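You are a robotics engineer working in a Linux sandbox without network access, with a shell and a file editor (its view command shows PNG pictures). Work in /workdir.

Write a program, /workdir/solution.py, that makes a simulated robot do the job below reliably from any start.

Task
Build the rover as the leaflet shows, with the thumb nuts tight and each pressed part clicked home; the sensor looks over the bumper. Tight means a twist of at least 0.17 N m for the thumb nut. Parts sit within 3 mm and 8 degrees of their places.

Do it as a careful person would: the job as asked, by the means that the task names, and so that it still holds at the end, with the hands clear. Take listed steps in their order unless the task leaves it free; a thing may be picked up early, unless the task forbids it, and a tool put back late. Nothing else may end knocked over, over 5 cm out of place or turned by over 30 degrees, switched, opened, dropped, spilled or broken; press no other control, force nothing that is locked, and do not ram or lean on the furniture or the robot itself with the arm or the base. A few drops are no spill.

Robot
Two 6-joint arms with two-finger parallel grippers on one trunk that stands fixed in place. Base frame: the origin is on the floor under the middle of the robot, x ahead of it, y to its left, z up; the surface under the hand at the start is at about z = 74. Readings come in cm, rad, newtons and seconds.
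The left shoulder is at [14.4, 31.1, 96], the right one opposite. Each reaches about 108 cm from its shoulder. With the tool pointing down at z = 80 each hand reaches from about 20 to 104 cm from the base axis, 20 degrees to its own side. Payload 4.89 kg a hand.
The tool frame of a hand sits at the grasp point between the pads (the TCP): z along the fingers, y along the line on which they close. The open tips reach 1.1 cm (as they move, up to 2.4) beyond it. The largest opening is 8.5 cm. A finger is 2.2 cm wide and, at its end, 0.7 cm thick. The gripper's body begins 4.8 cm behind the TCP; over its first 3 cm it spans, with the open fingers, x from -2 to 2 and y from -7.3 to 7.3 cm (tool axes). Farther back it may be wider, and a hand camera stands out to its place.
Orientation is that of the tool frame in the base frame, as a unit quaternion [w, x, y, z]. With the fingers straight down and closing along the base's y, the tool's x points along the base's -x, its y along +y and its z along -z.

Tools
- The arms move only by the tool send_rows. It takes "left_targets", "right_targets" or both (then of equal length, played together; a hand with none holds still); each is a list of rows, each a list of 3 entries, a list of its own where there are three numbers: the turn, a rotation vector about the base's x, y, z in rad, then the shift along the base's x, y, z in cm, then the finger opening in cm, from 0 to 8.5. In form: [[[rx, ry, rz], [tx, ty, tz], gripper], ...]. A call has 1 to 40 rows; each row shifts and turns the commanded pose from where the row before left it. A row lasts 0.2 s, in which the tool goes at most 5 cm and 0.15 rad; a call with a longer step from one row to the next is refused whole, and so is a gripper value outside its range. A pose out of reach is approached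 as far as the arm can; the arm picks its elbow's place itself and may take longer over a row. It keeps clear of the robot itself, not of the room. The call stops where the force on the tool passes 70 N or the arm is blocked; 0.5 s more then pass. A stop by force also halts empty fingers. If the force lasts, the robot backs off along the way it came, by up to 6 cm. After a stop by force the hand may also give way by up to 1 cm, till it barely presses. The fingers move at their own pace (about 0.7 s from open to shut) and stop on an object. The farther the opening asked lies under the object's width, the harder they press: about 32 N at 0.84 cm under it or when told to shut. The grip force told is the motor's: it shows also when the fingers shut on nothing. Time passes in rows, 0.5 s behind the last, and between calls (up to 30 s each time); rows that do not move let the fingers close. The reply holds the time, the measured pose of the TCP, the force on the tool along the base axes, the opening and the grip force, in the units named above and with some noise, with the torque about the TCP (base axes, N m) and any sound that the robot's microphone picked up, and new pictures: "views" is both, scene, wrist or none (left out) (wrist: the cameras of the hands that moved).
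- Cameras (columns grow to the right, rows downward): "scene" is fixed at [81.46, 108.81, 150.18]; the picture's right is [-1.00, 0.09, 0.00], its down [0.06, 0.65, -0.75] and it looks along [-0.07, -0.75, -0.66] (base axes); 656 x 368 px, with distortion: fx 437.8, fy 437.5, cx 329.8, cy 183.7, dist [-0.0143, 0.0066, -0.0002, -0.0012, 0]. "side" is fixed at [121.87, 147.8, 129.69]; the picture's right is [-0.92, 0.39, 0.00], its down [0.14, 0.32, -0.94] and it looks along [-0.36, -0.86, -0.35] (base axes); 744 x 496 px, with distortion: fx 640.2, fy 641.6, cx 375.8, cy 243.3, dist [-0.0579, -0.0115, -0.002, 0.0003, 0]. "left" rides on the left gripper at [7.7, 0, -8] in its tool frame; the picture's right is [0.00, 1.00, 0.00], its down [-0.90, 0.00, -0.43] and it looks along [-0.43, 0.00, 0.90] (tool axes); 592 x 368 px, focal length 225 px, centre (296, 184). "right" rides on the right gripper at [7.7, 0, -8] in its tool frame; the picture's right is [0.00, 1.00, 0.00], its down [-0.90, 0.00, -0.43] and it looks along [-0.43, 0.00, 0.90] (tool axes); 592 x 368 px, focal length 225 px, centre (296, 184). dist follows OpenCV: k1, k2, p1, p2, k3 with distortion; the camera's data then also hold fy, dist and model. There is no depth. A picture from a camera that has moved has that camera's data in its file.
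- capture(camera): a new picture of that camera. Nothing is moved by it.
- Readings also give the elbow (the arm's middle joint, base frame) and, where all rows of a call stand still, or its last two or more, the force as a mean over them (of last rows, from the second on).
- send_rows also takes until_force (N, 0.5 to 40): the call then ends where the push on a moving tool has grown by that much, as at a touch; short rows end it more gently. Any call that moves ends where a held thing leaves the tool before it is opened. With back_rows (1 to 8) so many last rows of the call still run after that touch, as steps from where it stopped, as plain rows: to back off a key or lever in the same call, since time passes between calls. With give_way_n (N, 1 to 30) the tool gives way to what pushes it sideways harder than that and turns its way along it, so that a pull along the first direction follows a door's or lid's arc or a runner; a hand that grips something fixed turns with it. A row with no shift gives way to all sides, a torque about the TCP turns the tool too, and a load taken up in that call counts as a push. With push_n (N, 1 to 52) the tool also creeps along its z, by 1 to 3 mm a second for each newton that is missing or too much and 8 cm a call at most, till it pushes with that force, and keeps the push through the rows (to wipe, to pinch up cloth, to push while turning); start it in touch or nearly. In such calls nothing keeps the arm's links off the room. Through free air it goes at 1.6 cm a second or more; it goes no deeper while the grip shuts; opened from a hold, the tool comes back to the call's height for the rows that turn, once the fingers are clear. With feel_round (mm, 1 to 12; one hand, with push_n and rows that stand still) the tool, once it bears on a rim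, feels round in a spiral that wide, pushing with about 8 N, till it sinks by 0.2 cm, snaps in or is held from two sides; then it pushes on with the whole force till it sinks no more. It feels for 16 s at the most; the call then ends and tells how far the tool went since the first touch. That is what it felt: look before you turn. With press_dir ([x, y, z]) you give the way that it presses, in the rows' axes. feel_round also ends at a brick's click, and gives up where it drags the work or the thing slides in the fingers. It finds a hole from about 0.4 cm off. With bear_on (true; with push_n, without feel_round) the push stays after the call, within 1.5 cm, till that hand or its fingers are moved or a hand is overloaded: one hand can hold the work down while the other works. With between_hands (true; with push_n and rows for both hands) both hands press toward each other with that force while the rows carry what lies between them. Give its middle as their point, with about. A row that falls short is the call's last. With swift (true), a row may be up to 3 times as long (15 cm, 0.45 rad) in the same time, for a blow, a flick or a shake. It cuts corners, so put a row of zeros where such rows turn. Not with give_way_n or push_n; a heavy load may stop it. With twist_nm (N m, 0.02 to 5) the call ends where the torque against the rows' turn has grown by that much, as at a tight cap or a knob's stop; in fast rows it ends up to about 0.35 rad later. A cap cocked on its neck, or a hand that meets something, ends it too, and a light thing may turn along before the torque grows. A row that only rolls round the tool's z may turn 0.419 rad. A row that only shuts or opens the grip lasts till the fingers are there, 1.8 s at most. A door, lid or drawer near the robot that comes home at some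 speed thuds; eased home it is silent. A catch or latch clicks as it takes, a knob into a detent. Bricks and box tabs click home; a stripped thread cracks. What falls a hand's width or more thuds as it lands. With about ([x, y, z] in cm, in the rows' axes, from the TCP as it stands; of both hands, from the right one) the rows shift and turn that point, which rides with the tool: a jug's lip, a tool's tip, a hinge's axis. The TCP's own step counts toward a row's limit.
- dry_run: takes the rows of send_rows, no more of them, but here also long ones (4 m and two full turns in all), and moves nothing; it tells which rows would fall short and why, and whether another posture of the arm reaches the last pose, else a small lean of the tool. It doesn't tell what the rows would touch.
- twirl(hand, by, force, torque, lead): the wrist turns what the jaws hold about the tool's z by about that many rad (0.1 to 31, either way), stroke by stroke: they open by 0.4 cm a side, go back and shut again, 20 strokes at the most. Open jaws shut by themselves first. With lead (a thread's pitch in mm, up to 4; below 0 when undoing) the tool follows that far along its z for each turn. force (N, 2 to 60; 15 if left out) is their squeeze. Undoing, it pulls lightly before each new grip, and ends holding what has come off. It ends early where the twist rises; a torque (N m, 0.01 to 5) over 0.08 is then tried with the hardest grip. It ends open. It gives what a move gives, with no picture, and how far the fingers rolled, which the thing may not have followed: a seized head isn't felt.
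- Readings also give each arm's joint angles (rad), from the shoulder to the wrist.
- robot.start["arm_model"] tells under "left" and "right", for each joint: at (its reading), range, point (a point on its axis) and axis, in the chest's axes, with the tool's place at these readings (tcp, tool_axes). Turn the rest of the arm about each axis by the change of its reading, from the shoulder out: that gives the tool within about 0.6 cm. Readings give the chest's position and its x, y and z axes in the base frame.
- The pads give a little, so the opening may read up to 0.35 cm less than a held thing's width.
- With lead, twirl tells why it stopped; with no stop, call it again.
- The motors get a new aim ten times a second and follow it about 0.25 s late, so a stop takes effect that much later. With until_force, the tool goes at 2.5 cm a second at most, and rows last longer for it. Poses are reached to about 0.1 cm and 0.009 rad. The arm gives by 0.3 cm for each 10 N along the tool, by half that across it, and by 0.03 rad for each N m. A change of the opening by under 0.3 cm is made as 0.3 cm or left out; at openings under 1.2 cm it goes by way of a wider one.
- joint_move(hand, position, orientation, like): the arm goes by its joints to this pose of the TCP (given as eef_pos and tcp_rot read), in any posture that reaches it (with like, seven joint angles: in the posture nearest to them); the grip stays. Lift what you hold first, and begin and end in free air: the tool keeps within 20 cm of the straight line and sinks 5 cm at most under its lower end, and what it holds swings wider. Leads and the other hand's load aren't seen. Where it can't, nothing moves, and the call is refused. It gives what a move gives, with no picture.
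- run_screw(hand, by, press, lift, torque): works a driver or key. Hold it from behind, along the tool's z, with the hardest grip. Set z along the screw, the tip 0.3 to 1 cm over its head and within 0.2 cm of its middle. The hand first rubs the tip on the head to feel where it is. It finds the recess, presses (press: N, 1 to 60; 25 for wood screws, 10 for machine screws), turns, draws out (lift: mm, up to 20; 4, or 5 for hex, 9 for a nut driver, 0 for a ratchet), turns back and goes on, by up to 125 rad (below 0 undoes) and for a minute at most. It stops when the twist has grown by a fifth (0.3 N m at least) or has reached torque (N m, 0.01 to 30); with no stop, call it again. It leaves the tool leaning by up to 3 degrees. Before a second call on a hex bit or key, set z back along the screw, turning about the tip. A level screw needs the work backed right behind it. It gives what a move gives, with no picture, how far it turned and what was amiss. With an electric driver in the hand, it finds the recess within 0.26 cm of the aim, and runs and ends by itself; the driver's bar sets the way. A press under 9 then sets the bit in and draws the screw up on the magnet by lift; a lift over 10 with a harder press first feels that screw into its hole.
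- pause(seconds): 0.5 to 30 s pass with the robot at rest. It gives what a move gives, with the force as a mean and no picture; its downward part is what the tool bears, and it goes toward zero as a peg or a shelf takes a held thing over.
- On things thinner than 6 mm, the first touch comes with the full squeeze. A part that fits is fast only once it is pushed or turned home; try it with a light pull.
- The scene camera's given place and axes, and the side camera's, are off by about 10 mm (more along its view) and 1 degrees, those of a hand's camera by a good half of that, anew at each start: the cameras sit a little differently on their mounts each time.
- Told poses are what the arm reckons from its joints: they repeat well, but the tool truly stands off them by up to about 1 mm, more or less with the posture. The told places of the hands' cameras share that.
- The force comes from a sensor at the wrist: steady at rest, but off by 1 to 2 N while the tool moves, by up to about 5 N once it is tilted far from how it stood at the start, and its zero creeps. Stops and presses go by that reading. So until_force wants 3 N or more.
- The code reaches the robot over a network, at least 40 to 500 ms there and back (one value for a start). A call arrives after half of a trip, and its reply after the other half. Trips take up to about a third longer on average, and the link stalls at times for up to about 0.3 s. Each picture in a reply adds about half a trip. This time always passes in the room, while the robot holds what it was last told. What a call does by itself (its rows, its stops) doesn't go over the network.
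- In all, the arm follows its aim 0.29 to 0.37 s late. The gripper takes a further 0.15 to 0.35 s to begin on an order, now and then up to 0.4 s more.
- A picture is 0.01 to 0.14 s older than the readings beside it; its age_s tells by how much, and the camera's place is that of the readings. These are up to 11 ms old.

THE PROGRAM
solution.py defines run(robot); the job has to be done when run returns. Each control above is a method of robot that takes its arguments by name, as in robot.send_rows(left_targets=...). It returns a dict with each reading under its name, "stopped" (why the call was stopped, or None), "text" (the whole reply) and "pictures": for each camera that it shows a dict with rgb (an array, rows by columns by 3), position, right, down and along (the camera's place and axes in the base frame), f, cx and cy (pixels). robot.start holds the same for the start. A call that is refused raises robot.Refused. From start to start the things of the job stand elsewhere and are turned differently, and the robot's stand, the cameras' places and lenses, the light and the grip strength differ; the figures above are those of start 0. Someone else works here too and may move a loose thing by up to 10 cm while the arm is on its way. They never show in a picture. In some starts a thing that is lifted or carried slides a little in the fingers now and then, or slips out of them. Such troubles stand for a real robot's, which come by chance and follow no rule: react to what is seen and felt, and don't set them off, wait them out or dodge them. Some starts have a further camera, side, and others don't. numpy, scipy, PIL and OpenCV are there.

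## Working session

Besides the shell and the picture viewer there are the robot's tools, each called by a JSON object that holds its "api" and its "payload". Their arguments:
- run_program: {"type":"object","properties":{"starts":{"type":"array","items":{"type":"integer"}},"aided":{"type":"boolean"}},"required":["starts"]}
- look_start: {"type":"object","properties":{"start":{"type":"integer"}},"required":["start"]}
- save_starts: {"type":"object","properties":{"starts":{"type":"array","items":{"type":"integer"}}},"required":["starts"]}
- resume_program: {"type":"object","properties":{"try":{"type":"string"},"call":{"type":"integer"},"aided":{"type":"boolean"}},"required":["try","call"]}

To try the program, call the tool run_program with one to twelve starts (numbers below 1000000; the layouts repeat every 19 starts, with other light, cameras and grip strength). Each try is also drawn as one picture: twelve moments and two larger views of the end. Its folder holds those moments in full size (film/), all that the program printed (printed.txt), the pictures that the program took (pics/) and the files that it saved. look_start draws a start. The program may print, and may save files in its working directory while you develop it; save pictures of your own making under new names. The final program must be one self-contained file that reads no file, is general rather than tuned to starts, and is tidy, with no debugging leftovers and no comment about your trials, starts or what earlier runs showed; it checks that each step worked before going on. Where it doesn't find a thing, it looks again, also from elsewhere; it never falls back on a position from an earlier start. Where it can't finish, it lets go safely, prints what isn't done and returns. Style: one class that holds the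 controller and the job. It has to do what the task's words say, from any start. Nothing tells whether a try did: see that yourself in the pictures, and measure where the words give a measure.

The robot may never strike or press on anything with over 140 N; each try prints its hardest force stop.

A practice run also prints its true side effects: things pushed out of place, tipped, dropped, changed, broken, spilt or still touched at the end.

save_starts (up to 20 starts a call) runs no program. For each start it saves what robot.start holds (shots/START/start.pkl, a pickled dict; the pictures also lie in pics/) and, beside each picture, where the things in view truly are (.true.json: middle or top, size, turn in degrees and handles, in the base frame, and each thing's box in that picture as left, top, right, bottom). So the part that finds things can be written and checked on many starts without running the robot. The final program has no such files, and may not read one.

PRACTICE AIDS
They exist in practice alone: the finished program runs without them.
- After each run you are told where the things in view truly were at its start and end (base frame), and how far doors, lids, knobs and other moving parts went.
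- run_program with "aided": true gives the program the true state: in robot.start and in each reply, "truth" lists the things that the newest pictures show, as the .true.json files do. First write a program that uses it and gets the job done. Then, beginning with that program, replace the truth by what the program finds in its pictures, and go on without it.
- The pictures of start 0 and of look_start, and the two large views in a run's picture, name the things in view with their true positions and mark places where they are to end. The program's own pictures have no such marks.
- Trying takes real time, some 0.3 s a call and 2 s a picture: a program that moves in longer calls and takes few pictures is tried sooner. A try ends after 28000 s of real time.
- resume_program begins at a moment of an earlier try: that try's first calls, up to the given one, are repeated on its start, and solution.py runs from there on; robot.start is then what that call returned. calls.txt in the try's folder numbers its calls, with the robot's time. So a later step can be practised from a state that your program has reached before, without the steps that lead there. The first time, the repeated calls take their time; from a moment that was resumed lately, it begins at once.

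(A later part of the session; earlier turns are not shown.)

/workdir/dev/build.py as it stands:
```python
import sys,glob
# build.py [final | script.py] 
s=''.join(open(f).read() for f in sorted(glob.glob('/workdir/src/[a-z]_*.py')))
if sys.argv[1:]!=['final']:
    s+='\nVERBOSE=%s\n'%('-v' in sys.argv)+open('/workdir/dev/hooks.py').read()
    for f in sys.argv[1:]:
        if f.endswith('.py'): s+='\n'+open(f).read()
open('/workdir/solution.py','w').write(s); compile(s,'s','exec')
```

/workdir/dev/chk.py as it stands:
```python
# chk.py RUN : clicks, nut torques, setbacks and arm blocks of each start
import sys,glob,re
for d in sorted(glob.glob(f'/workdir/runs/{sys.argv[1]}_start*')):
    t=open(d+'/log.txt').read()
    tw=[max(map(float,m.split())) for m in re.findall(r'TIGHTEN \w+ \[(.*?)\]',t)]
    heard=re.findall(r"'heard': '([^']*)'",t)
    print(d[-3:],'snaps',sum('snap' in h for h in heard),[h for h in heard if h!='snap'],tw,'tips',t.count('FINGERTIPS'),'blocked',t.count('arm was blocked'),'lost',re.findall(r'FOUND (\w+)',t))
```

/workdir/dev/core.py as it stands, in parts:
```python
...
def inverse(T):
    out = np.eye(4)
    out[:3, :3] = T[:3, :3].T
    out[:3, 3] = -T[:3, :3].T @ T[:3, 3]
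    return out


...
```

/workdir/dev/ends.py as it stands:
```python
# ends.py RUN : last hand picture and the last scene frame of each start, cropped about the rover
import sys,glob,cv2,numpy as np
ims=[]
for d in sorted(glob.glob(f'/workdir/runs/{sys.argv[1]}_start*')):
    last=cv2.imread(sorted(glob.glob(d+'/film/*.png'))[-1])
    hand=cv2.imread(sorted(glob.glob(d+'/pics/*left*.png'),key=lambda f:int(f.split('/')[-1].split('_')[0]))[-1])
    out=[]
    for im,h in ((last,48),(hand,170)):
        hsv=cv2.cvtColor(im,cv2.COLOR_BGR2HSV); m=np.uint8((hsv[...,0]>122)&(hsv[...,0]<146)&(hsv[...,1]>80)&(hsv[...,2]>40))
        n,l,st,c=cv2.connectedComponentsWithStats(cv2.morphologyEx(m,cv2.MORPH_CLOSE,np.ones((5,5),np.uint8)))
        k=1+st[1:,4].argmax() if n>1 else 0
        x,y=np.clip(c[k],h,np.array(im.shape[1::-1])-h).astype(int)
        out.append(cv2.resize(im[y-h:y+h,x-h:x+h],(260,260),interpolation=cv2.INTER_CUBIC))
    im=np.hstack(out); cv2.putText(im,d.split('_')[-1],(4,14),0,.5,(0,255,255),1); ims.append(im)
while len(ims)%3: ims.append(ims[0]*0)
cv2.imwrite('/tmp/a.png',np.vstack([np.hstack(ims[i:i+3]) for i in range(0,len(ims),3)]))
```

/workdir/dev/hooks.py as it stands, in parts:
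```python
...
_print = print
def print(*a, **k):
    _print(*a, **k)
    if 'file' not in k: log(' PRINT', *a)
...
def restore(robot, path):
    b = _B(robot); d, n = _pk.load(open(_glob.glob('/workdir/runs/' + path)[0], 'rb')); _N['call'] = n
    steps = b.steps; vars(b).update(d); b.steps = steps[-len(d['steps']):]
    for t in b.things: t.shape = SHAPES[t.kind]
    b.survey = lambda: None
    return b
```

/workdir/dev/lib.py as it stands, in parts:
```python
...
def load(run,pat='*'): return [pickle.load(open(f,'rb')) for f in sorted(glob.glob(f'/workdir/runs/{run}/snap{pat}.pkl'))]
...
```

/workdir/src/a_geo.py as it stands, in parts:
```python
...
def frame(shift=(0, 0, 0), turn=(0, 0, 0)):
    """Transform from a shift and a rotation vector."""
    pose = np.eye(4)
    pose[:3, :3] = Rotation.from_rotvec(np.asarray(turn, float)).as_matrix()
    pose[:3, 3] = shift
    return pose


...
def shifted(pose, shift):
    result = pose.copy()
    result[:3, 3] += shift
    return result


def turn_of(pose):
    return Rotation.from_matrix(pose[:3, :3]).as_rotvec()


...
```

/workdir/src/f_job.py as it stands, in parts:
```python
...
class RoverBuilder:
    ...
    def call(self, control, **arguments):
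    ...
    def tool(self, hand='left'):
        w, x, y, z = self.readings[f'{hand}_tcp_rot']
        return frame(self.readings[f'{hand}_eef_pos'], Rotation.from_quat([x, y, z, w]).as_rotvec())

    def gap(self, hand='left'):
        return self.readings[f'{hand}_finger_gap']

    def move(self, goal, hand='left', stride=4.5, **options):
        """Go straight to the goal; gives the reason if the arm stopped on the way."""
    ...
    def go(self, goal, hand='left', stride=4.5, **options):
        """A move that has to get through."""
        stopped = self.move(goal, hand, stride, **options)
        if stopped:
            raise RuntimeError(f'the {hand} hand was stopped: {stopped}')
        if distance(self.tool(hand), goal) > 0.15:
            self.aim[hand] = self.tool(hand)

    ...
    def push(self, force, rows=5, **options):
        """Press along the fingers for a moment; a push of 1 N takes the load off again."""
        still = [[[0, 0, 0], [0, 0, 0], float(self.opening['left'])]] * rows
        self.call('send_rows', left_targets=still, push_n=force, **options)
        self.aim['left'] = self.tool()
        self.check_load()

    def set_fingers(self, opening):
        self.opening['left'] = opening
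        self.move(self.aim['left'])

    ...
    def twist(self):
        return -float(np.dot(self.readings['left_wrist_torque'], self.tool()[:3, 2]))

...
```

```bash
cd /workdir && python3 dev/chk.py 035; grep -h "PROBE" runs/035_start*/log.txt | cut -c1-170; python3 dev/ends.py 035
```

```text
224 snaps 9 [] [0.24, 0.25, 0.23] tips 0 blocked 0 lost []
225 snaps 9 [] [0.25, 0.14, 0.23, 0.28] tips 0 blocked 0 lost ['nut', 'nut', 'nut']
226 snaps 9 [] [0.24, 0.24, 0.25] tips 0 blocked 0 lost []
227 snaps 9 [] [0.24, 0.26, 0.24] tips 1 blocked 0 lost ['motor', 'deck', 'deck', 'deck']
228 snaps 9 [] [0.24, 0.26, 0.23] tips 0 blocked 0 lost ['bumper', 'battery', 'nut']
229 snaps 9 [] [0.23, 0.25, 0.27] tips 0 blocked 0 lost []
230 snaps 9 [] [0.25, 0.28, 0.24] tips 0 blocked 0 lost []
231 snaps 9 [] [0.23, 0.26, 0.25] tips 0 blocked 0 lost []
232 snaps 9 [] [0.29, 0.24, 0.26] tips 0 blocked 0 lost []
233 snaps 9 [] [0.18, 0.24, 0.3, 0.24] tips 0 blocked 0 lost []
234 snaps 9 [] [0.21, 0.28, 0.26] tips 0 blocked 0 lost ['motor', 'motor', 'motor', 'battery', 'nut', 'nut']
235 snaps 9 [] [0.26, 0.16, 0.28, 0.27] tips 0 blocked 0 lost ['spacer']
 PROBE motor clicked False sank 0.01
 PROBE battery clicked False sank 0.02
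 PROBE nut twists [0.01 0.17 0.14 0.1  0.08 0.02 0.11 0.13 0.2  0.24] angles [0.   0.04 0.07 0.12 0.15 0.2  0.24 0.27 0.31 0.35]
 PROBE nut twists [-0.01  0.11  0.07  0.09  0.13  0.23] angles [0.   0.03 0.08 0.11 0.15 0.19]
 PROBE nut twists [-0.04  0.05  0.1   0.16  0.22] angles [0.   0.03 0.08 0.11 0.15]
 PROBE motor clicked False sank 0.01
 PROBE battery clicked False sank 0.01
 PROBE nut twists [0.02 0.14 0.18 0.16 0.12 0.11 0.09 0.07 0.12 0.2  0.25] angles [0.   0.04 0.08 0.11 0.16 0.2  0.23 0.28 0.31 0.36 0.39]
 PROBE nut twists [0.01 0.18 0.14 0.12 0.07 0.06 0.11 0.18 0.23] angles [0.   0.04 0.07 0.12 0.16 0.2  0.24 0.28 0.32]
 PROBE nut twists [-0.02  0.09  0.07  0.12  0.19  0.25] angles [0.   0.03 0.08 0.11 0.15 0.19]
 PROBE motor clicked False sank 0.01
 PROBE battery clicked False sank 0.02
 PROBE nut twists [0.01 0.08 0.04 0.11 0.18 0.26] angles [0.   0.04 0.08 0.11 0.15 0.19]
 PROBE nut twists [-0.04 -0.02  0.06  0.13  0.2   0.22  0.23] angles [0.   0.03 0.07 0.11 0.15 0.19 0.23]
 PROBE nut twists [0.06 0.18 0.23] angles [0.   0.04 0.08]
 PROBE motor clicked False sank 0.02
 PROBE battery clicked False sank 0.01
 PROBE nut twists [-0.04  0.09  0.17  0.22  0.24] angles [0.   0.03 0.07 0.11 0.15]
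 PROBE nut twists [-0.01  0.1   0.08  0.15  0.22  0.24] angles [0.   0.03 0.07 0.11 0.15 0.19]
 PROBE nut twists [-0.03  0.16  0.17  0.23] angles [0.   0.03 0.07 0.1 ]
 PROBE motor clicked False sank 0.01
 PROBE battery clicked False sank 0.01
 PROBE nut twists [-0.    0.13  0.13  0.08  0.06  0.13  0.19  0.23] angles [0.   0.03 0.07 0.11 0.15 0.19 0.23 0.26]
 PROBE nut twists [0.   0.23] angles [0.   0.04]
 PROBE nut twists [-0.01  0.21  0.26] angles [0.   0.03 0.07]
 PROBE motor clicked False sank 0.02
 PROBE battery clicked False sank 0.02
 PROBE nut twists [-0.05  0.08  0.08  0.15  0.19  0.22  0.29] angles [0.   0.03 0.08 0.11 0.15 0.18 0.23]
 PROBE nut twists [-0.02  0.21  0.28] angles [0.   0.04 0.08]
 PROBE nut twists [-0.05  0.07  0.14  0.15  0.27] angles [0.   0.04 0.08 0.12 0.15]
 PROBE motor clicked False sank 0.01
 PROBE battery clicked False sank 0.01
 PROBE nut twists [-0.01  0.24] angles [0.   0.03]
 PROBE nut twists [0.03 0.27] angles [0.   0.03]
 PROBE nut twists [0.03 0.23] angles [0.   0.03]
 PROBE motor clicked False sank 0.02
 PROBE battery clicked False sank 0.01
 PROBE nut twists [0.01 0.15 0.13 0.11 0.06 0.14 0.17 0.22] angles [0.   0.04 0.08 0.12 0.16 0.2  0.23 0.27]
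 PROBE nut twists [-0.01  0.13  0.12  0.07  0.09  0.18  0.24] angles [0.   0.03 0.07 0.11 0.15 0.19 0.23]
 PROBE nut twists [0.   0.14 0.13 0.12 0.05 0.14 0.2  0.25] angles [0.   0.03 0.07 0.11 0.15 0.2  0.23 0.27]
 PROBE motor clicked False sank 0.01
 PROBE battery clicked False sank 0.01
 PROBE nut twists [-0.    0.17  0.24] angles [0.   0.03 0.07]
 PROBE nut twists [-0.02  0.08  0.15  0.21  0.25] angles [0.   0.03 0.07 0.11 0.15]
 PROBE nut twists [0.05 0.33] angles [0.   0.03]
 PROBE motor clicked False sank 0.02
 PROBE battery clicked False sank 0.01
 PROBE nut twists [-0.    0.19  0.17  0.14  0.13  0.09  0.1   0.18  0.24] angles [0.   0.03 0.07 0.11 0.15 0.19 0.24 0.27 0.31]
 PROBE nut twists [-0.06  0.07  0.17  0.18  0.22] angles [0.   0.04 0.08 0.11 0.15]
 PROBE nut twists [-0.01  0.13  0.1   0.03 -0.    0.17  0.23] angles [0.   0.03 0.07 0.12 0.16 0.19 0.23]
 PROBE motor clicked False sank 0.01
 PROBE battery clicked False sank 0.01
 PROBE nut twists [-0.02  0.19  0.12  0.11  0.04  0.11  0.19  0.21  0.24] angles [0.   0.03 0.07 0.11 0.16 0.19 0.23 0.27 0.31]
 PROBE nut twists [-0.01  0.16  0.1   0.09  0.1   0.18  0.23] angles [0.   0.04 0.08 0.12 0.16 0.2  0.24]
 PROBE nut twists [0.07 0.26] angles [0.   0.03]
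 PROBE motor clicked False sank 0.01
 PROBE battery clicked False sank 0.02
 PROBE nut twists [0.08 0.28] angles [0.   0.03]
 PROBE nut twists [0.03 0.29] angles [0.   0.03]
 PROBE nut twists [0.01 0.24] angles [0.   0.03]
```

View /tmp/a.png

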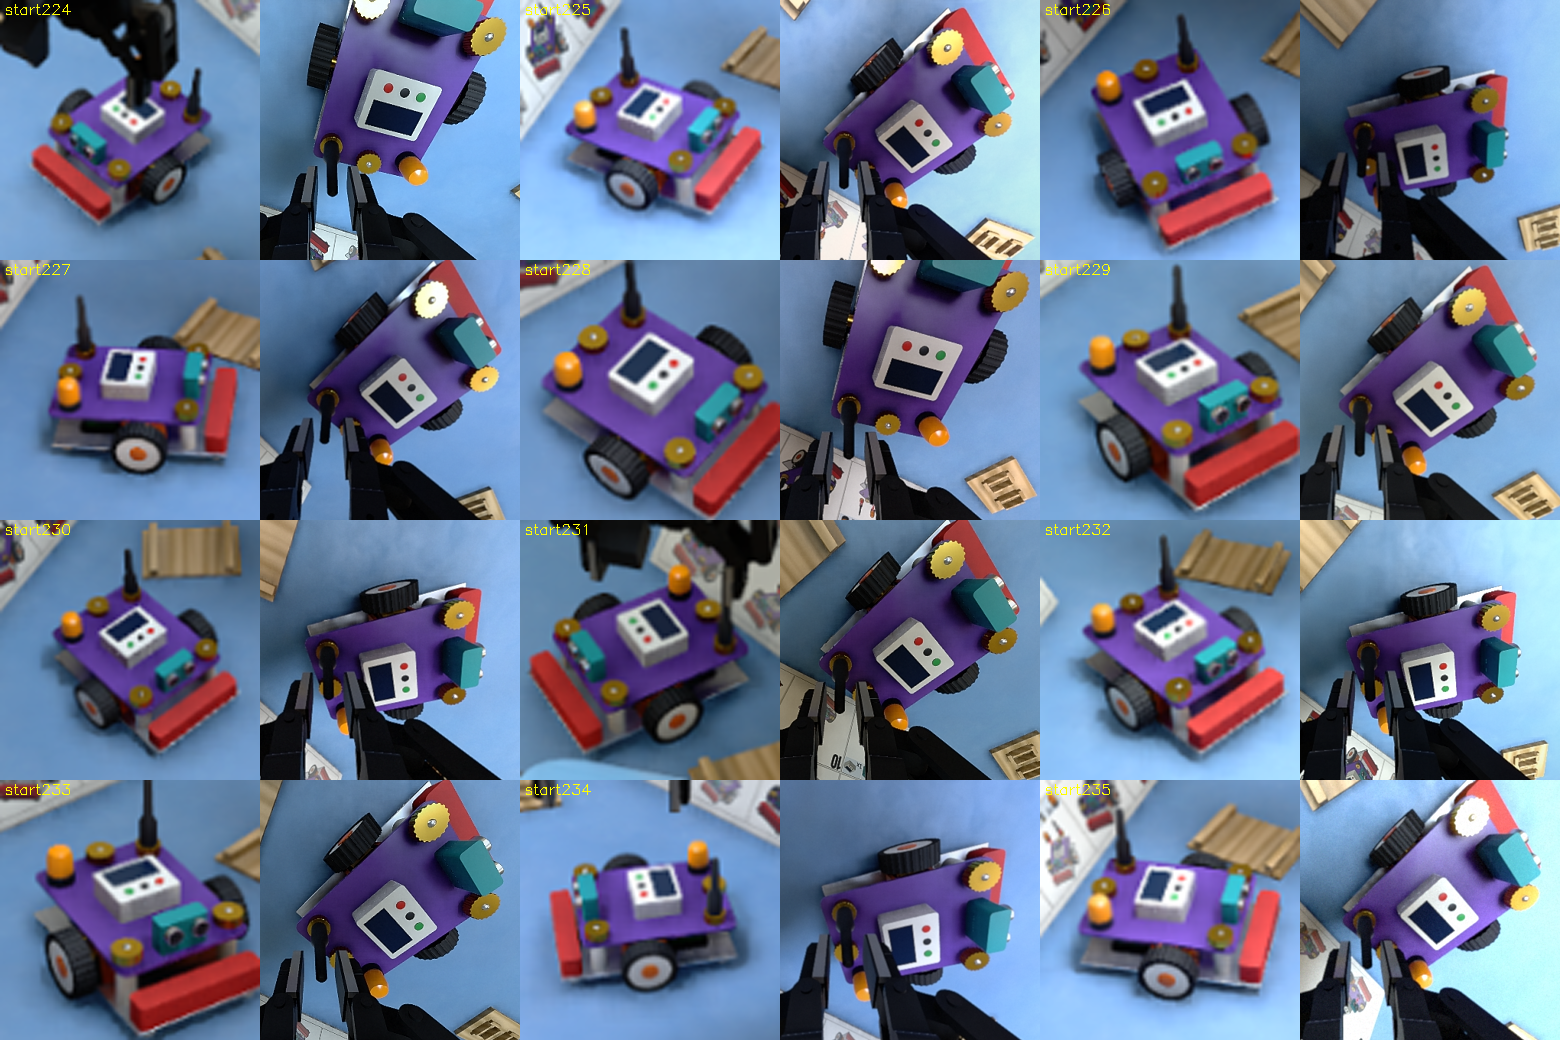

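```bash
cd /workdir && sed -n '/== 12_nut/,/== 13_nut/p' runs/035_start224/log.txt | cut -c1-260 | tail -24; python3 - <<'E'
import pickle,glob
p=pickle.load(open(sorted(glob.glob('/workdir/runs/034_start214/s*.pkl'))[-1],'rb'))
for t in p['truth'][:3]: print(t)
E
```

```text
  #342 look
 track True sup0.56 d [-0.01 -0.    0.  ] r[ 0. -0.  0.] 
 SITS nut True sup0.54 d [-0.12  0.06  0.33] r[0.1 0.7 0. ] fast False
  #343 t639.7 send_ l n10 [ 0.07  0.   -2.38]  -> [80.64, 34.69, 84.54] F[ 0.5  0.3 -0.8] M[-0.03  0.1   0.01] g3.76/0.0  
  #344 t641.5 send_ l n5 [ 0.  0. -2.]  -> [80.63, 34.68, 82.61] F[ 0.7  0.5 -0.6] M[-0.07  0.13  0.01] g3.76/0.0  
  #345 t706.7 twirl l n0  {'hand': 'left', 'by': 31, 'lead': 0.8, 'torque': 0.07} -> [80.68, 34.63, 82.5] F[ 0.4  0.3 -0.9] M[-0.04  0.08 -0.01] g3.76/0.1 {'fingers rolled': 19.548, 'strokes': 7} 
  #346 t712.9 send_ l n27 [0. 0. 0.]  -> [80.67, 34.62, 82.46] F[ 0.6  0.2 -1. ] M[-0.03  0.09  0.01] g3.76/0.1  
  #347 t784.7 twirl l n0  {'hand': 'left', 'by': 31, 'lead': 0.8, 'torque': 0.07} -> [80.65, 34.63, 82.13] F[ 0.2  0.5 -1.1] M[-0.06  0.07 -0.01] g3.76/0.1 {'fingers rolled': 17.733, 'strokes': 8} STOP o the torque asked for
  #348 t786.3 send_ l n1 [0. 0. 0.]  -> [80.65, 34.63, 82.14] F[ 0.2  0.4 -1. ] M[-0.05  0.06  0.  ] g2.39/27.9  
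  #349 t787.7 send_ l n3 [0 0 0] {'push_n': 5} -> [80.65, 34.63, 82.14] F[-2.   0.6  6.8] M[-0.07  0.11 -0.02] g2.39/28.1  
  #350 t788.8 send_ l n1 [0. 0. 0.]  -> [80.65, 34.63, 82.14] F[-1.7  0.6  7.1] M[-0.09  0.12  0.12] g2.39/28.0  
  #351 t789.8 send_ l n1 [0. 0. 0.]  -> [80.65, 34.63, 82.13] F[-1.8  0.8  7. ] M[-0.11  0.17  0.13] g2.39/27.9  
  #352 t790.8 send_ l n1 [0. 0. 0.]  -> [80.66, 34.64, 82.12] F[-2.1  0.8  6.7] M[-0.09  0.03  0.17] g2.39/27.2  
  #353 t791.8 send_ l n1 [0. 0. 0.]  -> [80.66, 34.64, 82.12] F[-1.6  0.8  7. ] M[-0.14  0.15  0.18] g2.39/28.3  
  #354 t792.8 send_ l n1 [0. 0. 0.]  -> [80.67, 34.63, 82.11] F[-2.1  0.7  7.1] M[-0.16  0.07  0.22] g2.43/28.1  
  #355 t793.8 send_ l n1 [0. 0. 0.]  -> [80.68, 34.63, 82.1] F[-1.3  0.3  6.6] M[-0.07  0.14  0.23] g2.43/28.2  
  #356 t795.0 send_ l n2 [0 0 0] {'push_n': 1} -> [80.68, 34.63, 82.1] F[0.5 0.6 0.8] M[-0.08  0.05  0.11] g2.43/27.9  
  #357 t796.3 send_ l n1 [0. 0. 0.]  -> [80.7, 34.61, 82.03] F[ 0.2  0.2 -1. ] M[-0.01  0.05  0.02] g3.84/0.0  
 TIGHTEN True [0.   0.13 0.14 0.18 0.19 0.23 0.24] grip0.0
  #358 t797.7 send_ l n3 [ 0.06 -0.07  4.43]  -> [80.73, 34.54, 86.44] F[ 0.   0.7 -1.6] M[-0.06  0.    0.  ] g3.84/0.0  
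  #359 look
 track True sup0.54 d [-0.01  0.06 -0.  ] r[ 0.  -0.  -0.3] 
 SITS nut True sup0.53 d [-0.04 -0.05  0.06] r[0.1 0.1 0. ] fast True
== 13_nut after call 359 cpu 70 wall 1228
{'name': 'rover chassis', 'centre': [81.8, 32.7, 77.4], 'size': [11.9, 18.1, 6.9], 'yaw': -139.0, 'tilt': 0, 'foot_top_z': [74.0, 80.9]}
{'name': 'gear motor', 'centre': [84.6, 35.5, 76.8], 'size': [2.4, 2.4, 6.8], 'yaw': 41.0, 'tilt': 90, 'foot_top_z': [75.6, 78.0]}
{'name': 'gear motor', 'centre': [78.5, 30.3, 76.8], 'size': [2.4, 2.4, 6.8], 'yaw': 40.0, 'tilt': 90, 'foot_top_z': [75.6, 78.0]}
```

```bash
cd /workdir && cat > /tmp/nut.py <<'E'
def run(robot):
    b = restore(robot, '035_start224/state_12_nut.pkl')
    b.aim['left'] = b.tool(); b.opening['left'] = 3.8
    home = b.tool()
    def truth():
        r = robot.capture(camera='left'); tr = r['truth']
        nut = min((t for t in tr if t['name'] == 'thumb nut'), key=lambda t: np.linalg.norm(np.array(t['centre']) - home[:3, 3]))
        ch = [t for t in tr if t['name'] == 'rover chassis']
        return f"nut {nut['yaw']} ch {ch[0]['yaw'] if ch else None}"
    def still():
        r = b.call('pause', seconds=0.5)
        return b.twist()
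    def series(name, step, n, limit, push=5):
        t0 = still(); _print('--', name, 'zero', round(t0, 3), truth())
        b.set_fingers(0)
        if push: b.push(push, rows=3)
        for k in range(n):
            b.move(b.aim['left'] @ frame(turn=step * Z)); t = b.twist() - t0
            _print(f"  hand {np.degrees(turn_of(inverse(home) @ b.tool())[2]):.1f} twist {t:.2f} gap {b.gap()} {truth()} {b.readings.pop('heard', '')}")
            if abs(t) >= limit: break
        if push: b.push(1, rows=2)
        b.set_fingers(3.8); _print('  released', truth())
    series('as in the job', 0.08, 10, 0.23)
    b.go(b.aim['left'] @ frame(turn=-0.6 * Z))
    series('again', 0.04, 16, 0.5)
    b.go(b.aim['left'] @ frame(turn=-0.75 * Z))
    series('third', 0.04, 16, 0.5)
    series('loosen', -0.04, 20, 0.5)
E
python3 dev/build.py /tmp/nut.py
```

```text
(no output)
```

{"api": "resume_program", "payload": {"try": "035_start224", "call": 347, "aided": true}}

```text
start 224: the program ran to its end; ended at 895 s after 146 calls; force stops 0; side effects: none; picture: runs/036_start224/film.png
truly, at the start (base frame, cm): rover chassis middle [82.7, 27.9, 77.4], turned -118.0 degrees; gear motor middle [90.4, 39.7, 75.2], turned 47.0 degrees; gear motor middle [101.6, 23.8, 75.2], turned 69.0 degrees; rover battery middle [101.1, 58.4, 75.1], turned -138.0 degrees; spacer middle [64.3, 35.3, 75.8], turned -138.0 degrees; spacer middle [55.7, 28.2, 75.8], turned -117.0 degrees; spacer middle [60.5, 32.3, 75.8], turned -151.0 degrees; rover deck middle [66.2, 15.7, 76.3], turned -131.0 degrees; motor clip middle [93.1, 48.2, 75.5], turned -134.0 degrees; rover wheel middle [108.7, 54.0, 77.6], turned -51.0 degrees; motor clip middle [98.7, 45.2, 75.5], turned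 -137.0 degrees; rover wheel middle [104.1, 50.7, 77.6], turned -51.0 degrees; bumper middle [84.7, 53.3, 75.1], turned -121.0 degrees; thumb nut middle [52.0, 16.8, 74.6], turned -136.0 degrees; thumb nut middle [46.1, 17.7, 74.6], turned -119.0 degrees; thumb nut middle [40.0, 7.9, 74.6], turned -167.0 degrees
truly, at the end (base frame, cm): rover chassis middle [82.6, 27.7, 77.4], turned -119.0 degrees; gear motor middle [84.2, 31.4, 76.8], turned 59.0 degrees; gear motor middle [80.4, 24.4, 76.8], turned 64.0 degrees; rover battery middle [86.4, 25.6, 76.5], turned 60.0 degrees; spacer middle [89.4, 23.9, 77.2], turned -172.0 degrees; spacer middle [80.5, 34.2, 77.2], turned -146.0 degrees; spacer middle [75.9, 26.1, 77.2], turned 180.0 degrees; rover deck middle [83.8, 27.0, 79.8], turned -119.0 degrees; motor clip middle [84.4, 31.8, 77.0], turned -119.0 degrees; rover wheel middle [85.8, 34.1, 76.8], turned -29.0 degrees; motor clip middle [80.1, 23.9, 77.0], turned -119.0 degrees; rover wheel middle [78.8, 21.6, 76.8], turned -29.0 degrees; bumper middle [75.7, 31.5, 76.6], turned -119.0 degrees; thumb nut middle [52.0, 16.8, 74.6], turned -136.0 degrees; thumb nut middle [80.5, 34.1, 80.0], turned -134.0 degrees; thumb nut middle [40.0, 7.9, 74.6], turned -167.0 degrees
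0.20 gap 2.49 nut -142.0 ch -120.0 
  hand 17.7 twist 0.19 gap 2.49 nut -142.0 ch -120.0 
  hand 20.0 twist 0.18 gap 2.49 nut -142.0 ch -120.0 
  hand 22.4 twist 0.13 gap 2.49 nut -143.0 ch -120.0 
  hand 24.8 twist 0.09 gap 2.49 nut -143.0 ch -120.0 
  hand 27.0 twist 0.03 gap 2.43 nut -143.0 ch -120.0 
  hand 29.3 twist 0.07 gap 2.43 nut -145.0 ch -120.0 
  released nut -143.0 ch -118.0
-- third zero -0.003 nut -143.0 ch -118.0
  hand -11.3 twist 0.07 gap 2.49 nut -146.0 ch -118.0 
  hand -8.9 twist 0.11 gap 2.49 nut -148.0 ch -118.0 
  hand -7.0 twist 0.15 gap 2.49 nut -150.0 ch -118.0 
  hand -4.4 twist 0.11 gap 2.49 nut -152.0 ch -118.0 
  hand -2.2 twist 0.17 gap 2.49 nut -155.0 ch -119.0 
  hand 0.1 twist 0.15 gap 2.49 nut -157.0 ch -119.0 
  hand 2.3 twist 0.21 gap 2.49 nut -159.0 ch -119.0 
  hand 4.5 twist 0.21 gap 2.49 nut -161.0 ch -119.0 
  hand 6.9 twist 0.20 gap 2.49 nut -163.0 ch -119.0 
  hand 9.0 twist 0.19 gap 2.49 nut -165.0 ch -119.0 
  hand 11.1 twist 0.21 gap 2.49 nut -168.0 ch -119.0 
  hand 13.4 twist 0.24 gap 2.49 nut -170.0 ch -119.0 
  hand 15.8 twist 0.22 gap 2.49 nut -172.0 ch -119.0 
  hand 18.0 twist 0.23 gap 2.49 nut -174.0 ch -119.0 
  hand 20.4 twist 0.23 gap 2.49 nut -177.0 ch -119.0 
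  hand 22.8 twist 0.22 gap 2.49 nut -179.0 ch -120.0 
  released nut -177.0 ch -118.0
-- loosen zero 0.01 nut -177.0 ch -118.0
  hand 21.2 twist -0.14 gap 2.49 nut -177.0 ch -120.0 
  hand 18.8 twist -0.10 gap 2.49 nut -174.0 ch -120.0 
  hand 16.5 twist -0.14 gap 2.49 nut -172.0 ch -120.0 
  hand 14.5 twist -0.15 gap 2.49 nut -170.0 ch -120.0 
  hand 12.1 twist -0.16 gap 2.49 nut -168.0 ch -120.0 
  hand 9.8 twist -0.18 gap 2.49 nut -166.0 ch -120.0 
  hand 7.6 twist -0.17 gap 2.49 nut -163.0 ch -120.0 
  hand 5.1 twist -0.16 gap 2.49 nut -161.0 ch -120.0 
  hand 2.8 twist -0.19 gap 2.49 nut -159.0 ch -120.0 
  hand 0.5 twist -0.20 gap 2.49 nut -156.0 ch -120.0 
  hand -1.6 twist -0.23 gap 2.49 nut -154.0 ch -120.0 
  hand -4.0 twist -0.19 gap 2.49 nut -152.0 ch -120.0 
  hand -6.0 twist -0.23 gap 2.49 nut -150.0 ch -120.0 
  hand -8.2 twist -0.23 gap 2.49 nut -148.0 ch -120.0 
  hand -10.8 twist -0.22 gap 2.49 nut -145.0 ch -120.0 
  hand -13.2 twist -0.18 gap 2.49 nut -143.0 ch -119.0 
  hand -15.3 twist -0.27 gap 2.49 nut -141.0 ch -119.0 
  hand -17.5 twist -0.23 gap 2.49 nut -138.0 ch -119.0 
  hand -19.7 twist -0.22 gap 2.49 nut -136.0 ch -119.0 
  hand -22.1 twist -0.25 gap 2.49 nut -134.0 ch -119.0 
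  released nut -134.0 ch -119.0
```

```bash
cd /workdir && head -36 runs/036_start224/printed.txt; grep -E "send_|pause" runs/036_start224/log.txt | cut -c1-150 | sed -n '1,200p' | awk '{print $1,$2,$5,$(NF-9),$(NF-8),$(NF-7),$(NF-6),$(NF-5),$(NF-4),$(NF-3),$(NF-2),$(NF-1),$NF}' | head -80
```

```text
-- as in the job zero -0.001 nut -111.0 ch -120.0
  hand 4.1 twist 0.09 gap 2.39 nut -115.0 ch -120.0 
  hand 8.7 twist 0.10 gap 2.39 nut -120.0 ch -120.0 
  hand 13.3 twist 0.20 gap 2.39 nut -124.0 ch -120.0 
  hand 17.7 twist 0.15 gap 2.39 nut -128.0 ch -120.0 
  hand 22.0 twist 0.22 gap 2.43 nut -131.0 ch -120.0 
  hand 26.5 twist 0.24 gap 2.43 nut -135.0 ch -120.0 
  released nut -135.0 ch -120.0
-- again zero 0.01 nut -135.0 ch -120.0
  hand -5.4 twist 0.12 gap 2.39 nut -136.0 ch -120.0 
  hand -2.9 twist 0.22 gap 2.43 nut -136.0 ch -120.0 
  hand -1.0 twist 0.26 gap 2.43 nut -137.0 ch -120.0 
  hand 1.4 twist 0.27 gap 2.43 nut -138.0 ch -120.0 
  hand 3.6 twist 0.27 gap 2.43 nut -140.0 ch -120.0 
  hand 6.1 twist 0.24 gap 2.49 nut -141.0 ch -120.0 
  hand 8.5 twist 0.21 gap 2.49 nut -141.0 ch -120.0 
  hand 10.8 twist 0.20 gap 2.49 nut -141.0 ch -120.0 
  hand 13.3 twist 0.23 gap 2.49 nut -142.0 ch -120.0 
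  hand 15.4 twist 0.20 gap 2.49 nut -142.0 ch -120.0 
  hand 17.7 twist 0.19 gap 2.49 nut -142.0 ch -120.0 
  hand 20.0 twist 0.18 gap 2.49 nut -142.0 ch -120.0 
  hand 22.4 twist 0.13 gap 2.49 nut -143.0 ch -120.0 
  hand 24.8 twist 0.09 gap 2.49 nut -143.0 ch -120.0 
  hand 27.0 twist 0.03 gap 2.43 nut -143.0 ch -120.0 
  hand 29.3 twist 0.07 gap 2.43 nut -145.0 ch -120.0 
  released nut -143.0 ch -118.0
-- third zero -0.003 nut -143.0 ch -118.0
  hand -11.3 twist 0.07 gap 2.49 nut -146.0 ch -118.0 
  hand -8.9 twist 0.11 gap 2.49 nut -148.0 ch -118.0 
  hand -7.0 twist 0.15 gap 2.49 nut -150.0 ch -118.0 
  hand -4.4 twist 0.11 gap 2.49 nut -152.0 ch -118.0 
  hand -2.2 twist 0.17 gap 2.49 nut -155.0 ch -119.0 
  hand 0.1 twist 0.15 gap 2.49 nut -157.0 ch -119.0 
  hand 2.3 twist 0.21 gap 2.49 nut -159.0 ch -119.0 
  hand 4.5 twist 0.21 gap 2.49 nut -161.0 ch -119.0 
  hand 6.9 twist 0.20 gap 2.49 nut -163.0 ch -119.0 
#329 t786.0 n0 82.17] F[ 0.1 0.5 -0.9] M[-0.06 0.05 0. ] g3.76/0.0
#330 t787.9 n1 82.18] F[ 0.1 0.5 -1.1] M[-0.04 0.05 0. ] g2.39/28.0
#331 t789.3 n3 34.62, 82.18] F[-1.8 0.4 5.3] M[-0.05 0.09 0. ] g2.39/27.5
#332 t790.3 n1 [80.66, 34.62, 82.18] F[-1.7 0.3 4.9] M[-0.03 0.05 0.09] g2.39/28.1
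#333 t791.6 n1 34.62, 82.18] F[-0.5 0.3 4.5] M[-0.01 0.19 0.1 ] g2.39/27.9
#334 t792.9 n1 34.62, 82.17] F[-1.6 0.3 5.1] M[-0.07 0.1 0.2 ] g2.39/27.5
#335 t794.2 n1 [80.68, 34.63, 82.17] F[-1.3 0.4 4.7] M[0. 0.09 0.15] g2.39/27.8
#336 t795.5 n1 [80.69, 34.62, 82.16] F[-1. 0.3 4.6] M[-0.07 0.05 0.22] g2.43/27.9
#337 t796.9 n1 [80.7, 34.62, 82.16] F[-0.8 0.5 4.7] M[-0.13 0.11 0.24] g2.43/27.7
#338 t798.5 n2 [80.7, 34.62, 82.16] F[0.4 0.8 0.9] M[-0.13 0.03 0.18] g2.43/27.6
#339 t799.9 n1 34.65, 82.02] F[ 0.3 0.9 -0.7] M[-0.12 0.06 0.01] g3.84/0.0
#340 t802.0 n5 34.67, 82.02] F[ 0. 0.3 -0.9] M[-0.03 0.04 0.01] g3.84/0.1
#341 t803.2 n0 34.68, 82.02] F[-0.2 0.2 -0.9] M[ 0. -0.01 0.01] g3.84/0.1
#342 t804.9 n1 [80.68, 34.67, 82.02] F[-0.4 0.9 -0.2] M[-0.01 0.03 0.02] g2.43/27.5
#343 t806.2 n3 [80.68, 34.67, 82.02] F[-3. 0.7 7.9] M[-0.19 0.05 -0.02] g2.43/27.8
#344 t807.2 n1 [80.7, 34.67, 82.01] F[-2.3 0.4 7.2] M[-0.14 -0.03 0.13] g2.39/27.3
#345 t808.6 n1 [80.7, 34.66, 81.99] F[-1.1 0.2 4.4] M[-0.19 0.06 0.23] g2.43/27.8
#346 t809.9 n1 [80.69, 34.66, 81.98] F[0.5 0.7 4.5] M[-0.02 -0.05 0.27] g2.43/27.7
#347 t811.2 n1 [80.7, 34.67, 81.97] F[1.4 0.7 4.7] M[-0.11 0.06 0.28] g2.43/27.5
#348 t812.5 n1 [80.69, 34.67, 81.97] F[1.2 0.4 4.9] M[-0.04 0.05 0.28] g2.43/28.4
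#349 t813.8 n1 [80.71, 34.64, 81.95] F[1.5 0.8 5.1] M[-0.12 0.03 0.25] g2.49/28.3
#350 t815.2 n1 [80.7, 34.64, 81.94] F[1.5 1.2 4.6] M[-0.05 0.04 0.22] g2.49/28.1
#351 t816.5 n1 [80.71, 34.64, 81.93] F[-1.1 0.5 5.2] M[-0.09 0.06 0.21] g2.49/27.9
#352 t817.9 n1 [80.69, 34.64, 81.92] F[1.8 0.8 3.6] M[-0.01 0.06 0.24] g2.49/27.0
#353 t819.2 n1 [80.71, 34.64, 81.9] F[2. 0.9 4.3] M[-0.07 0.11 0.21] g2.49/28.2
#354 t820.5 n1 34.66, 81.89] F[1. 0.8 2.8] M[-0.12 -0.02 0.2 ] g2.49/27.3
#355 t821.8 n1 [80.71, 34.66, 81.88] F[0. 0.3 3.1] M[-0.05 0.03 0.19] g2.49/27.5
#356 t823.1 n1 [80.68, 34.67, 81.87] F[1.3 0.9 2.8] M[0.02 0. 0.14] g2.49/27.6
#357 t824.5 n1 34.66, 81.85] F[1.9 0.8 1.8] M[-0.1 -0.02 0.1 ] g2.49/27.5
#358 t825.8 n1 [80.67, 34.65, 81.83] F[-1.1 0.2 2.5] M[-0.06 0.01 0.04] g2.43/28.5
#359 t827.1 n1 [80.67, 34.65, 81.83] F[-1.4 0.6 3.8] M[-0.08 0.03 0.08] g2.43/27.8
#360 t828.6 n2 34.65, 81.83] F[-0.5 0.6 2. ] M[-0.09 -0.02 0.04] g2.43/27.8
#361 t830.0 n1 34.62, 81.78] F[ 0.1 1. -0.9] M[-0.12 0.03 0.04] g3.84/0.1
#362 t832.3 n6 34.65, 81.82] F[ 0.3 1.2 -0.7] M[-0.16 0.05 -0.01] g3.84/0.0
#363 t833.5 n0 81.8] F[ 0.5 1. -0.8] M[-0.15 0.08 0. ] g3.84/0.1
#364 t835.4 n1 34.57, 81.85] F[ 0.6 -2. -0.9] M[-0.18 0.01 0.02] g2.49/27.9
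#365 t836.8 n3 [80.69, 34.57, 81.85] F[-1. -1.9 6.6] M[-0.17 0.09 0.01] g2.49/28.3
#366 t837.8 n1 [80.69, 34.56, 81.84] F[-0.8 -2. 6.6] M[-0.16 0.06 0.07] g2.49/27.9
#367 t839.1 n1 [80.69, 34.54, 81.84] F[-1.4 -2.2 5.2] M[-0.29 -0.05 0.11] g2.49/28.0
#368 t840.4 n1 [80.7, 34.54, 81.83] F[-1.5 -2.2 5.2] M[-0.27 -0.17 0.15] g2.49/28.1
#369 t841.7 n1 [80.7, 34.53, 81.83] F[-0.9 -1.7 5.1] M[-0.18 -0.02 0.11] g2.49/27.9
#370 t843.0 n1 [80.72, 34.54, 81.82] F[-0.7 -1.5 4.9] M[-0.35 -0.02 0.17] g2.49/28.1
#371 t844.3 n1 [80.72, 34.53, 81.82] F[-1.1 -2. 5.2] M[-0.3 -0.04 0.15] g2.49/27.9
#372 t845.6 n1 34.54, 81.8] F[ 1.9 -1.1 4.4] M[-0.27 -0.17 0.21] g2.49/27.6
#373 t846.9 n1 34.53, 81.8] F[ 1.5 -1.5 4.5] M[-0.32 -0.2 0.21] g2.49/27.5
#374 t848.2 n1 81.8] F[ 1.6 -1.8 4.5] M[-0.2 -0.19 0.2 ] g2.49/28.2
#375 t849.5 n1 34.55, 81.8] F[ 1.7 -1.8 4.4] M[-0.25 -0.16 0.19] g2.49/27.7
#376 t850.8 n1 34.53, 81.8] F[ 1.5 -1.7 4.2] M[-0.24 -0.22 0.21] g2.49/27.5
#377 t852.1 n1 34.52, 81.79] F[ 1.2 -1.3 4.7] M[-0.32 -0.23 0.24] g2.49/27.5
#378 t853.4 n1 34.51, 81.79] F[ 1.1 -1.7 4.2] M[-0.2 -0.24 0.22] g2.49/28.2
#379 t854.7 n1 81.79] F[ 2.1 -2.8 4. ] M[-0.27 -0.22 0.23] g2.49/28.0
#380 t856.1 n1 [80.73, 34.53, 81.79] F[-0.9 -1.6 5.1] M[-0.33 -0.02 0.23] g2.49/28.0
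#381 t857.6 n1 34.56, 81.79] F[ 2.2 -1.3 4.5] M[-0.26 0.01 0.22] g2.49/27.8
#382 t859.1 n2 81.79] F[ 3.5 -1.2 1. ] M[-0.3 -0.04 0.19] g2.49/27.9
#383 t860.9 n1 34.56, 81.79] F[ 0. 0.8 -1.2] M[-0.08 0.02 0.01] g3.76/0.1
#384 t862.4 n0 34.56, 81.79] F[ 0.1 0.7 -1.4] M[-0.06 0.04 0.01] g3.76/0.0
#385 t864.3 n1 [80.73, 34.46, 81.83] F[-0.7 -1.5 -1.4] M[-0.29 -0.03 -0.01] g2.49/27.6
#386 t865.7 n3 [80.76, 34.53, 81.81] F[-1.2 -2.6 4.2] M[-0.24 0.02 -0.01] g2.49/27.8
#387 t866.7 n1 [80.77, 34.54, 81.81] F[-2.5 -0.4 4.6] M[-0.33 -0.03 -0.13] g2.49/27.6
#388 t868.0 n1 [80.77, 34.56, 81.81] F[-1.9 0. 4.2] M[-0.1 0.03 -0.09] g2.49/27.6
#389 t869.4 n1 [80.78, 34.57, 81.81] F[-2.2 0.2 4.4] M[-0.31 0.01 -0.13] g2.49/27.7
#390 t870.7 n1 34.6, 81.81] F[-1.9 0. 4. ] M[-0.3 -0.01 -0.14] g2.49/28.4
#391 t872.0 n1 [80.8, 34.62, 81.81] F[0. 1.1 4.4] M[-0.33 -0.12 -0.15] g2.49/27.8
#392 t873.3 n1 [80.8, 34.63, 81.81] F[0.8 1.3 3.9] M[-0.33 0. -0.17] g2.49/27.7
#393 t874.6 n1 [80.8, 34.65, 81.81] F[0.4 0.8 3.9] M[-0.33 -0.08 -0.16] g2.49/28.0
#394 t875.9 n1 [80.81, 34.63, 81.81] F[0.9 1.3 3.9] M[-0.33 0. -0.15] g2.49/27.5
#395 t877.2 n1 [80.81, 34.64, 81.81] F[-0.9 3.1 3.9] M[-0.31 -0.07 -0.18] g2.49/27.5
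#396 t878.5 n1 [80.8, 34.65, 81.81] F[-1. 3.4 4.1] M[-0.37 -0.08 -0.19] g2.49/27.5
#397 t879.8 n1 [80.8, 34.67, 81.81] F[-1. 3. 3.5] M[-0.21 -0.23 -0.22] g2.49/27.9
#398 t881.1 n1 34.74, 81.81] F[-0.9 3.2 4. ] M[-0.3 -0.06 -0.18] g2.49/27.9
#399 t882.4 n1 [80.78, 34.73, 81.81] F[-1.1 3. 4.9] M[-0.36 -0.06 -0.22] g2.49/27.8
#400 t883.7 n1 [80.77, 34.72, 81.81] F[-1.9 2.9 3.6] M[-0.29 -0.24 -0.22] g2.49/27.8
#401 t885.0 n1 [80.75, 34.71, 81.81] F[-1.1 3.2 4.6] M[-0.32 -0.08 -0.21] g2.49/27.7
#402 t886.3 n1 [80.73, 34.69, 81.79] F[-1. 3.4 4.5] M[-0.36 -0.05 -0.17] g2.49/27.9
#403 t887.6 n1 [80.73, 34.7, 81.8] F[-4.2 2.9 4.7] M[-0.39 -0.13 -0.26] g2.49/27.8
#404 t888.9 n1 [80.74, 34.69, 81.8] F[-3.9 3.1 4.6] M[-0.38 -0.08 -0.22] g2.49/28.1
#405 t890.2 n1 [80.73, 34.7, 81.8] F[-3.7 2.8 5.1] M[-0.31 -0.02 -0.21] g2.49/27.9
#406 t891.5 n1 [80.73, 34.71, 81.8] F[-4.1 3.1 5.3] M[-0.34 -0.07 -0.24] g2.49/28.0
#407 t893.0 n2 [80.73, 34.71, 81.8] F[-2.5 2.6 1.4] M[-0.29 -0.08 -0.17] g2.49/27.9
#408 t894.8 n1 34.71, 81.81] F[-0.4 0.5 -1.2] M[-0.05 -0.03 0. ] g3.76/0.1
```

```bash
cd /workdir && cat > /tmp/nut.py <<'E'
def run(robot):
    b = restore(robot, '035_start224/state_12_nut.pkl')
    b.aim['left'] = b.tool(); b.opening['left'] = 3.8
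    home = b.tool()
    def truth():
        r = robot.capture(camera='left'); tr = r['truth']
        if r.get('heard'): _print('HEARD', r['heard'])
        nut = min((t for t in tr if t['name'] == 'thumb nut'), key=lambda t: np.linalg.norm(np.array(t['centre']) - home[:3, 3]))
        ch = [t for t in tr if t['name'] == 'rover chassis']
        return f"{nut['yaw'] - ch[0]['yaw']:.0f}"
    def series(name, at, step, n, push=5, dz=0.15):
        b.go(shifted(home @ frame(turn=at * Z), dz * Z)); b.go(shifted(home @ frame(turn=at * Z), dz * Z))
        b.call('pause', seconds=0.5); t0 = b.twist(); out = [f'{name} n{truth()}:']
        b.set_fingers(0)
        if push: b.push(push, rows=3)
        z0 = b.tool()[2, 3]
        for k in range(n):
            b.move(b.aim['left'] @ frame(turn=step * Z)); t = b.twist() - t0; h = b.readings.pop('heard', '')
            b.call('pause', seconds=0.5); t2 = b.twist() - t0
            out.append(f"{t:.2f}/{t2:.2f} g{b.gap()} n{truth()}{h} |")
        out.append(f'z {z0:.2f} {b.tool()[2, 3]:.2f}')
        if push: b.push(1, rows=2)
        b.set_fingers(3.8); out.append('free n' + truth()); _print(' '.join(out))
    series('A', 0, 0.08, 8)
    series('B', 0.1, 0.06, 6)
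    series('C', 0.27, 0.06, 6, push=0)
    series('D', 0.44, 0.06, 6, push=0)
    series('E', 0.6, 0.06, 6, push=12)
    series('loosen', 0.3, -0.06, 6, push=0)
    series('loosen', 0.1, -0.06, 6, push=0)
    series('loosen', 0.0, -0.06, 6, push=0)
    series('again', 0.0, 0.08, 10, push=0)
E
python3 dev/build.py /tmp/nut.py
```

```text
(no output)
```

{"api": "resume_program", "payload": {"try": "035_start224", "call": 347, "aided": true}}

```text
start 224: the program ran to its end; ended at 1007 s after 249 calls; force stops 0; side effects: none; picture: runs/037_start224/film.png
truly, at the start (base frame, cm): rover chassis middle [82.7, 27.9, 77.4], turned -118.0 degrees; gear motor middle [90.4, 39.7, 75.2], turned 47.0 degrees; gear motor middle [101.6, 23.8, 75.2], turned 69.0 degrees; rover battery middle [101.1, 58.4, 75.1], turned -138.0 degrees; spacer middle [64.3, 35.3, 75.8], turned -138.0 degrees; spacer middle [55.7, 28.2, 75.8], turned -117.0 degrees; spacer middle [60.5, 32.3, 75.8], turned -151.0 degrees; rover deck middle [66.2, 15.7, 76.3], turned -131.0 degrees; motor clip middle [93.1, 48.2, 75.5], turned -134.0 degrees; rover wheel middle [108.7, 54.0, 77.6], turned -51.0 degrees; motor clip middle [98.7, 45.2, 75.5], turned -137.0 degrees; rover wheel middle [104.1, 50.7, 77.6], turned -51.0 degrees; bumper middle [84.7, 53.3, 75.1], turned -121.0 degrees; thumb nut middle [52.0, 16.8, 74.6], turned -136.0 degrees; thumb nut middle [46.1, 17.7, 74.6], turned -119.0 degrees; thumb nut middle [40.0, 7.9, 74.6], turned -167.0 degrees
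truly, at the end (base frame, cm): rover chassis middle [82.5, 28.1, 77.4], turned -121.0 degrees; gear motor middle [84.3, 31.7, 76.8], turned 58.0 degrees; rover battery middle [86.2, 25.9, 76.5], turned 58.0 degrees; spacer middle [89.1, 24.0, 77.2], turned -175.0 degrees; spacer middle [80.7, 34.6, 77.2], turned -149.0 degrees; spacer middle [75.8, 26.8, 77.2], turned 177.0 degrees; rover deck middle [83.6, 27.4, 79.8], turned -122.0 degrees; motor clip middle [84.5, 32.1, 77.0], turned -122.0 degrees; rover wheel middle [85.9, 34.4, 76.8], turned -31.0 degrees; motor clip middle [79.8, 24.4, 77.0], turned -121.0 degrees; rover wheel middle [78.5, 22.2, 76.8], turned -31.0 degrees; bumper middle [75.8, 32.2, 76.6], turned -121.0 degrees; thumb nut middle [52.0, 16.8, 74.6], turned -136.0 degrees; thumb nut middle [80.7, 34.6, 80.0], turned -145.0 degrees; thumb nut middle [40.0, 7.9, 74.6], turned -167.0 degrees; rover controller middle [54.8, 11.7, 75.0], turned -135.0 degrees
A n9: 0.09/0.02 g2.39 n5 | 0.14/0.04 g2.39 n0 | 0.13/0.06 g2.39 n-4 | 0.16/0.07 g2.39 n-8 | 0.22/0.10 g2.43 n-11 | 0.24/0.08 g2.43 n-15 | 0.29/0.14 g2.43 n-19 | 0.28/0.13 g2.43 n-22 | z 82.27 82.20 free n-22
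B n-22: 0.22/0.11 g2.49 n-22 | 0.25/0.14 g2.49 n-23 | 0.20/0.10 g2.49 n-23 | 0.15/0.07 g2.49 n-23 | 0.12/0.10 g2.49 n-23 | 0.06/0.00 g2.49 n-24 | z 82.31 82.18 free n-23
C n-23: 0.20/0.04 g2.49 n-24 | 0.19/0.09 g2.49 n-24 | 0.12/0.03 g2.49 n-24 | 0.08/0.03 g2.43 n-24 | 0.17/0.07 g2.39 n-24 | 0.28/0.14 g2.43 n-24 | z 82.36 82.35 free n-24
D n-24: 0.10/0.08 g2.43 n-25 | 0.11/0.05 g2.43 n-25 | 0.20/0.08 g2.43 n-25 | 0.27/0.12 g2.43 n-26 | 0.32/0.16 g2.49 n-26 | 0.30/0.14 g2.49 n-27 | z 82.36 82.36 free n-27
E n-27: 0.13/0.10 g2.39 n-27 | 0.23/0.15 g2.43 n-27 | 0.24/0.13 g2.49 n-28 | 0.20/0.14 g2.49 n-28 | 0.18/0.12 g2.49 n-28 | 0.11/0.07 g2.49 n-28 | z 82.36 82.09 free n-28
loosen n-28: -0.09/-0.00 g2.43 n-28 | -0.15/-0.06 g2.43 n-28 | -0.25/-0.06 g2.39 n-28 | -0.31/-0.09 g2.43 n-27 | -0.31/-0.10 g2.43 n-24 | -0.25/-0.11 g2.43 n-22 | z 82.32 82.31 free n-21
loosen n-21: -0.14/-0.03 g2.43 n-21 | -0.20/-0.09 g2.39 n-21 | -0.19/-0.11 g2.43 n-18 | -0.24/-0.05 g2.43 n-15 | -0.04/-0.05 g2.43 n-12 | -0.17/-0.06 g2.43 n-8 | z 82.30 82.28 free n-8
loosen n-8: -0.11/-0.01 g2.49 n-5 | -0.10/-0.01 g2.49 n-2 | -0.06/-0.00 g2.49 n2 | -0.06/-0.03 g2.49 n5 | -0.06/-0.02 g2.49 n8 | -0.01/-0.01 g2.49 n12 | z 82.38 82.38 free n12
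again n12: 0.06/0.01 g2.43 n7 | 0.08/0.04 g2.43 n3 | 0.08/0.04 g2.43 n-2 | 0.12/0.06 g2.43 n-6 | 0.18/0.05 g2.43 n-11 | 0.20/0.07 g2.43 n-16 | 0.18/0.08 g2.43 n-18 | 0.32/0.12 g2.43 n-22 | 0.25/0.10 g2.49 n-24 | 0.23/0.11 g2.49 n-24 | z 82.32 82.29 free n-24
```

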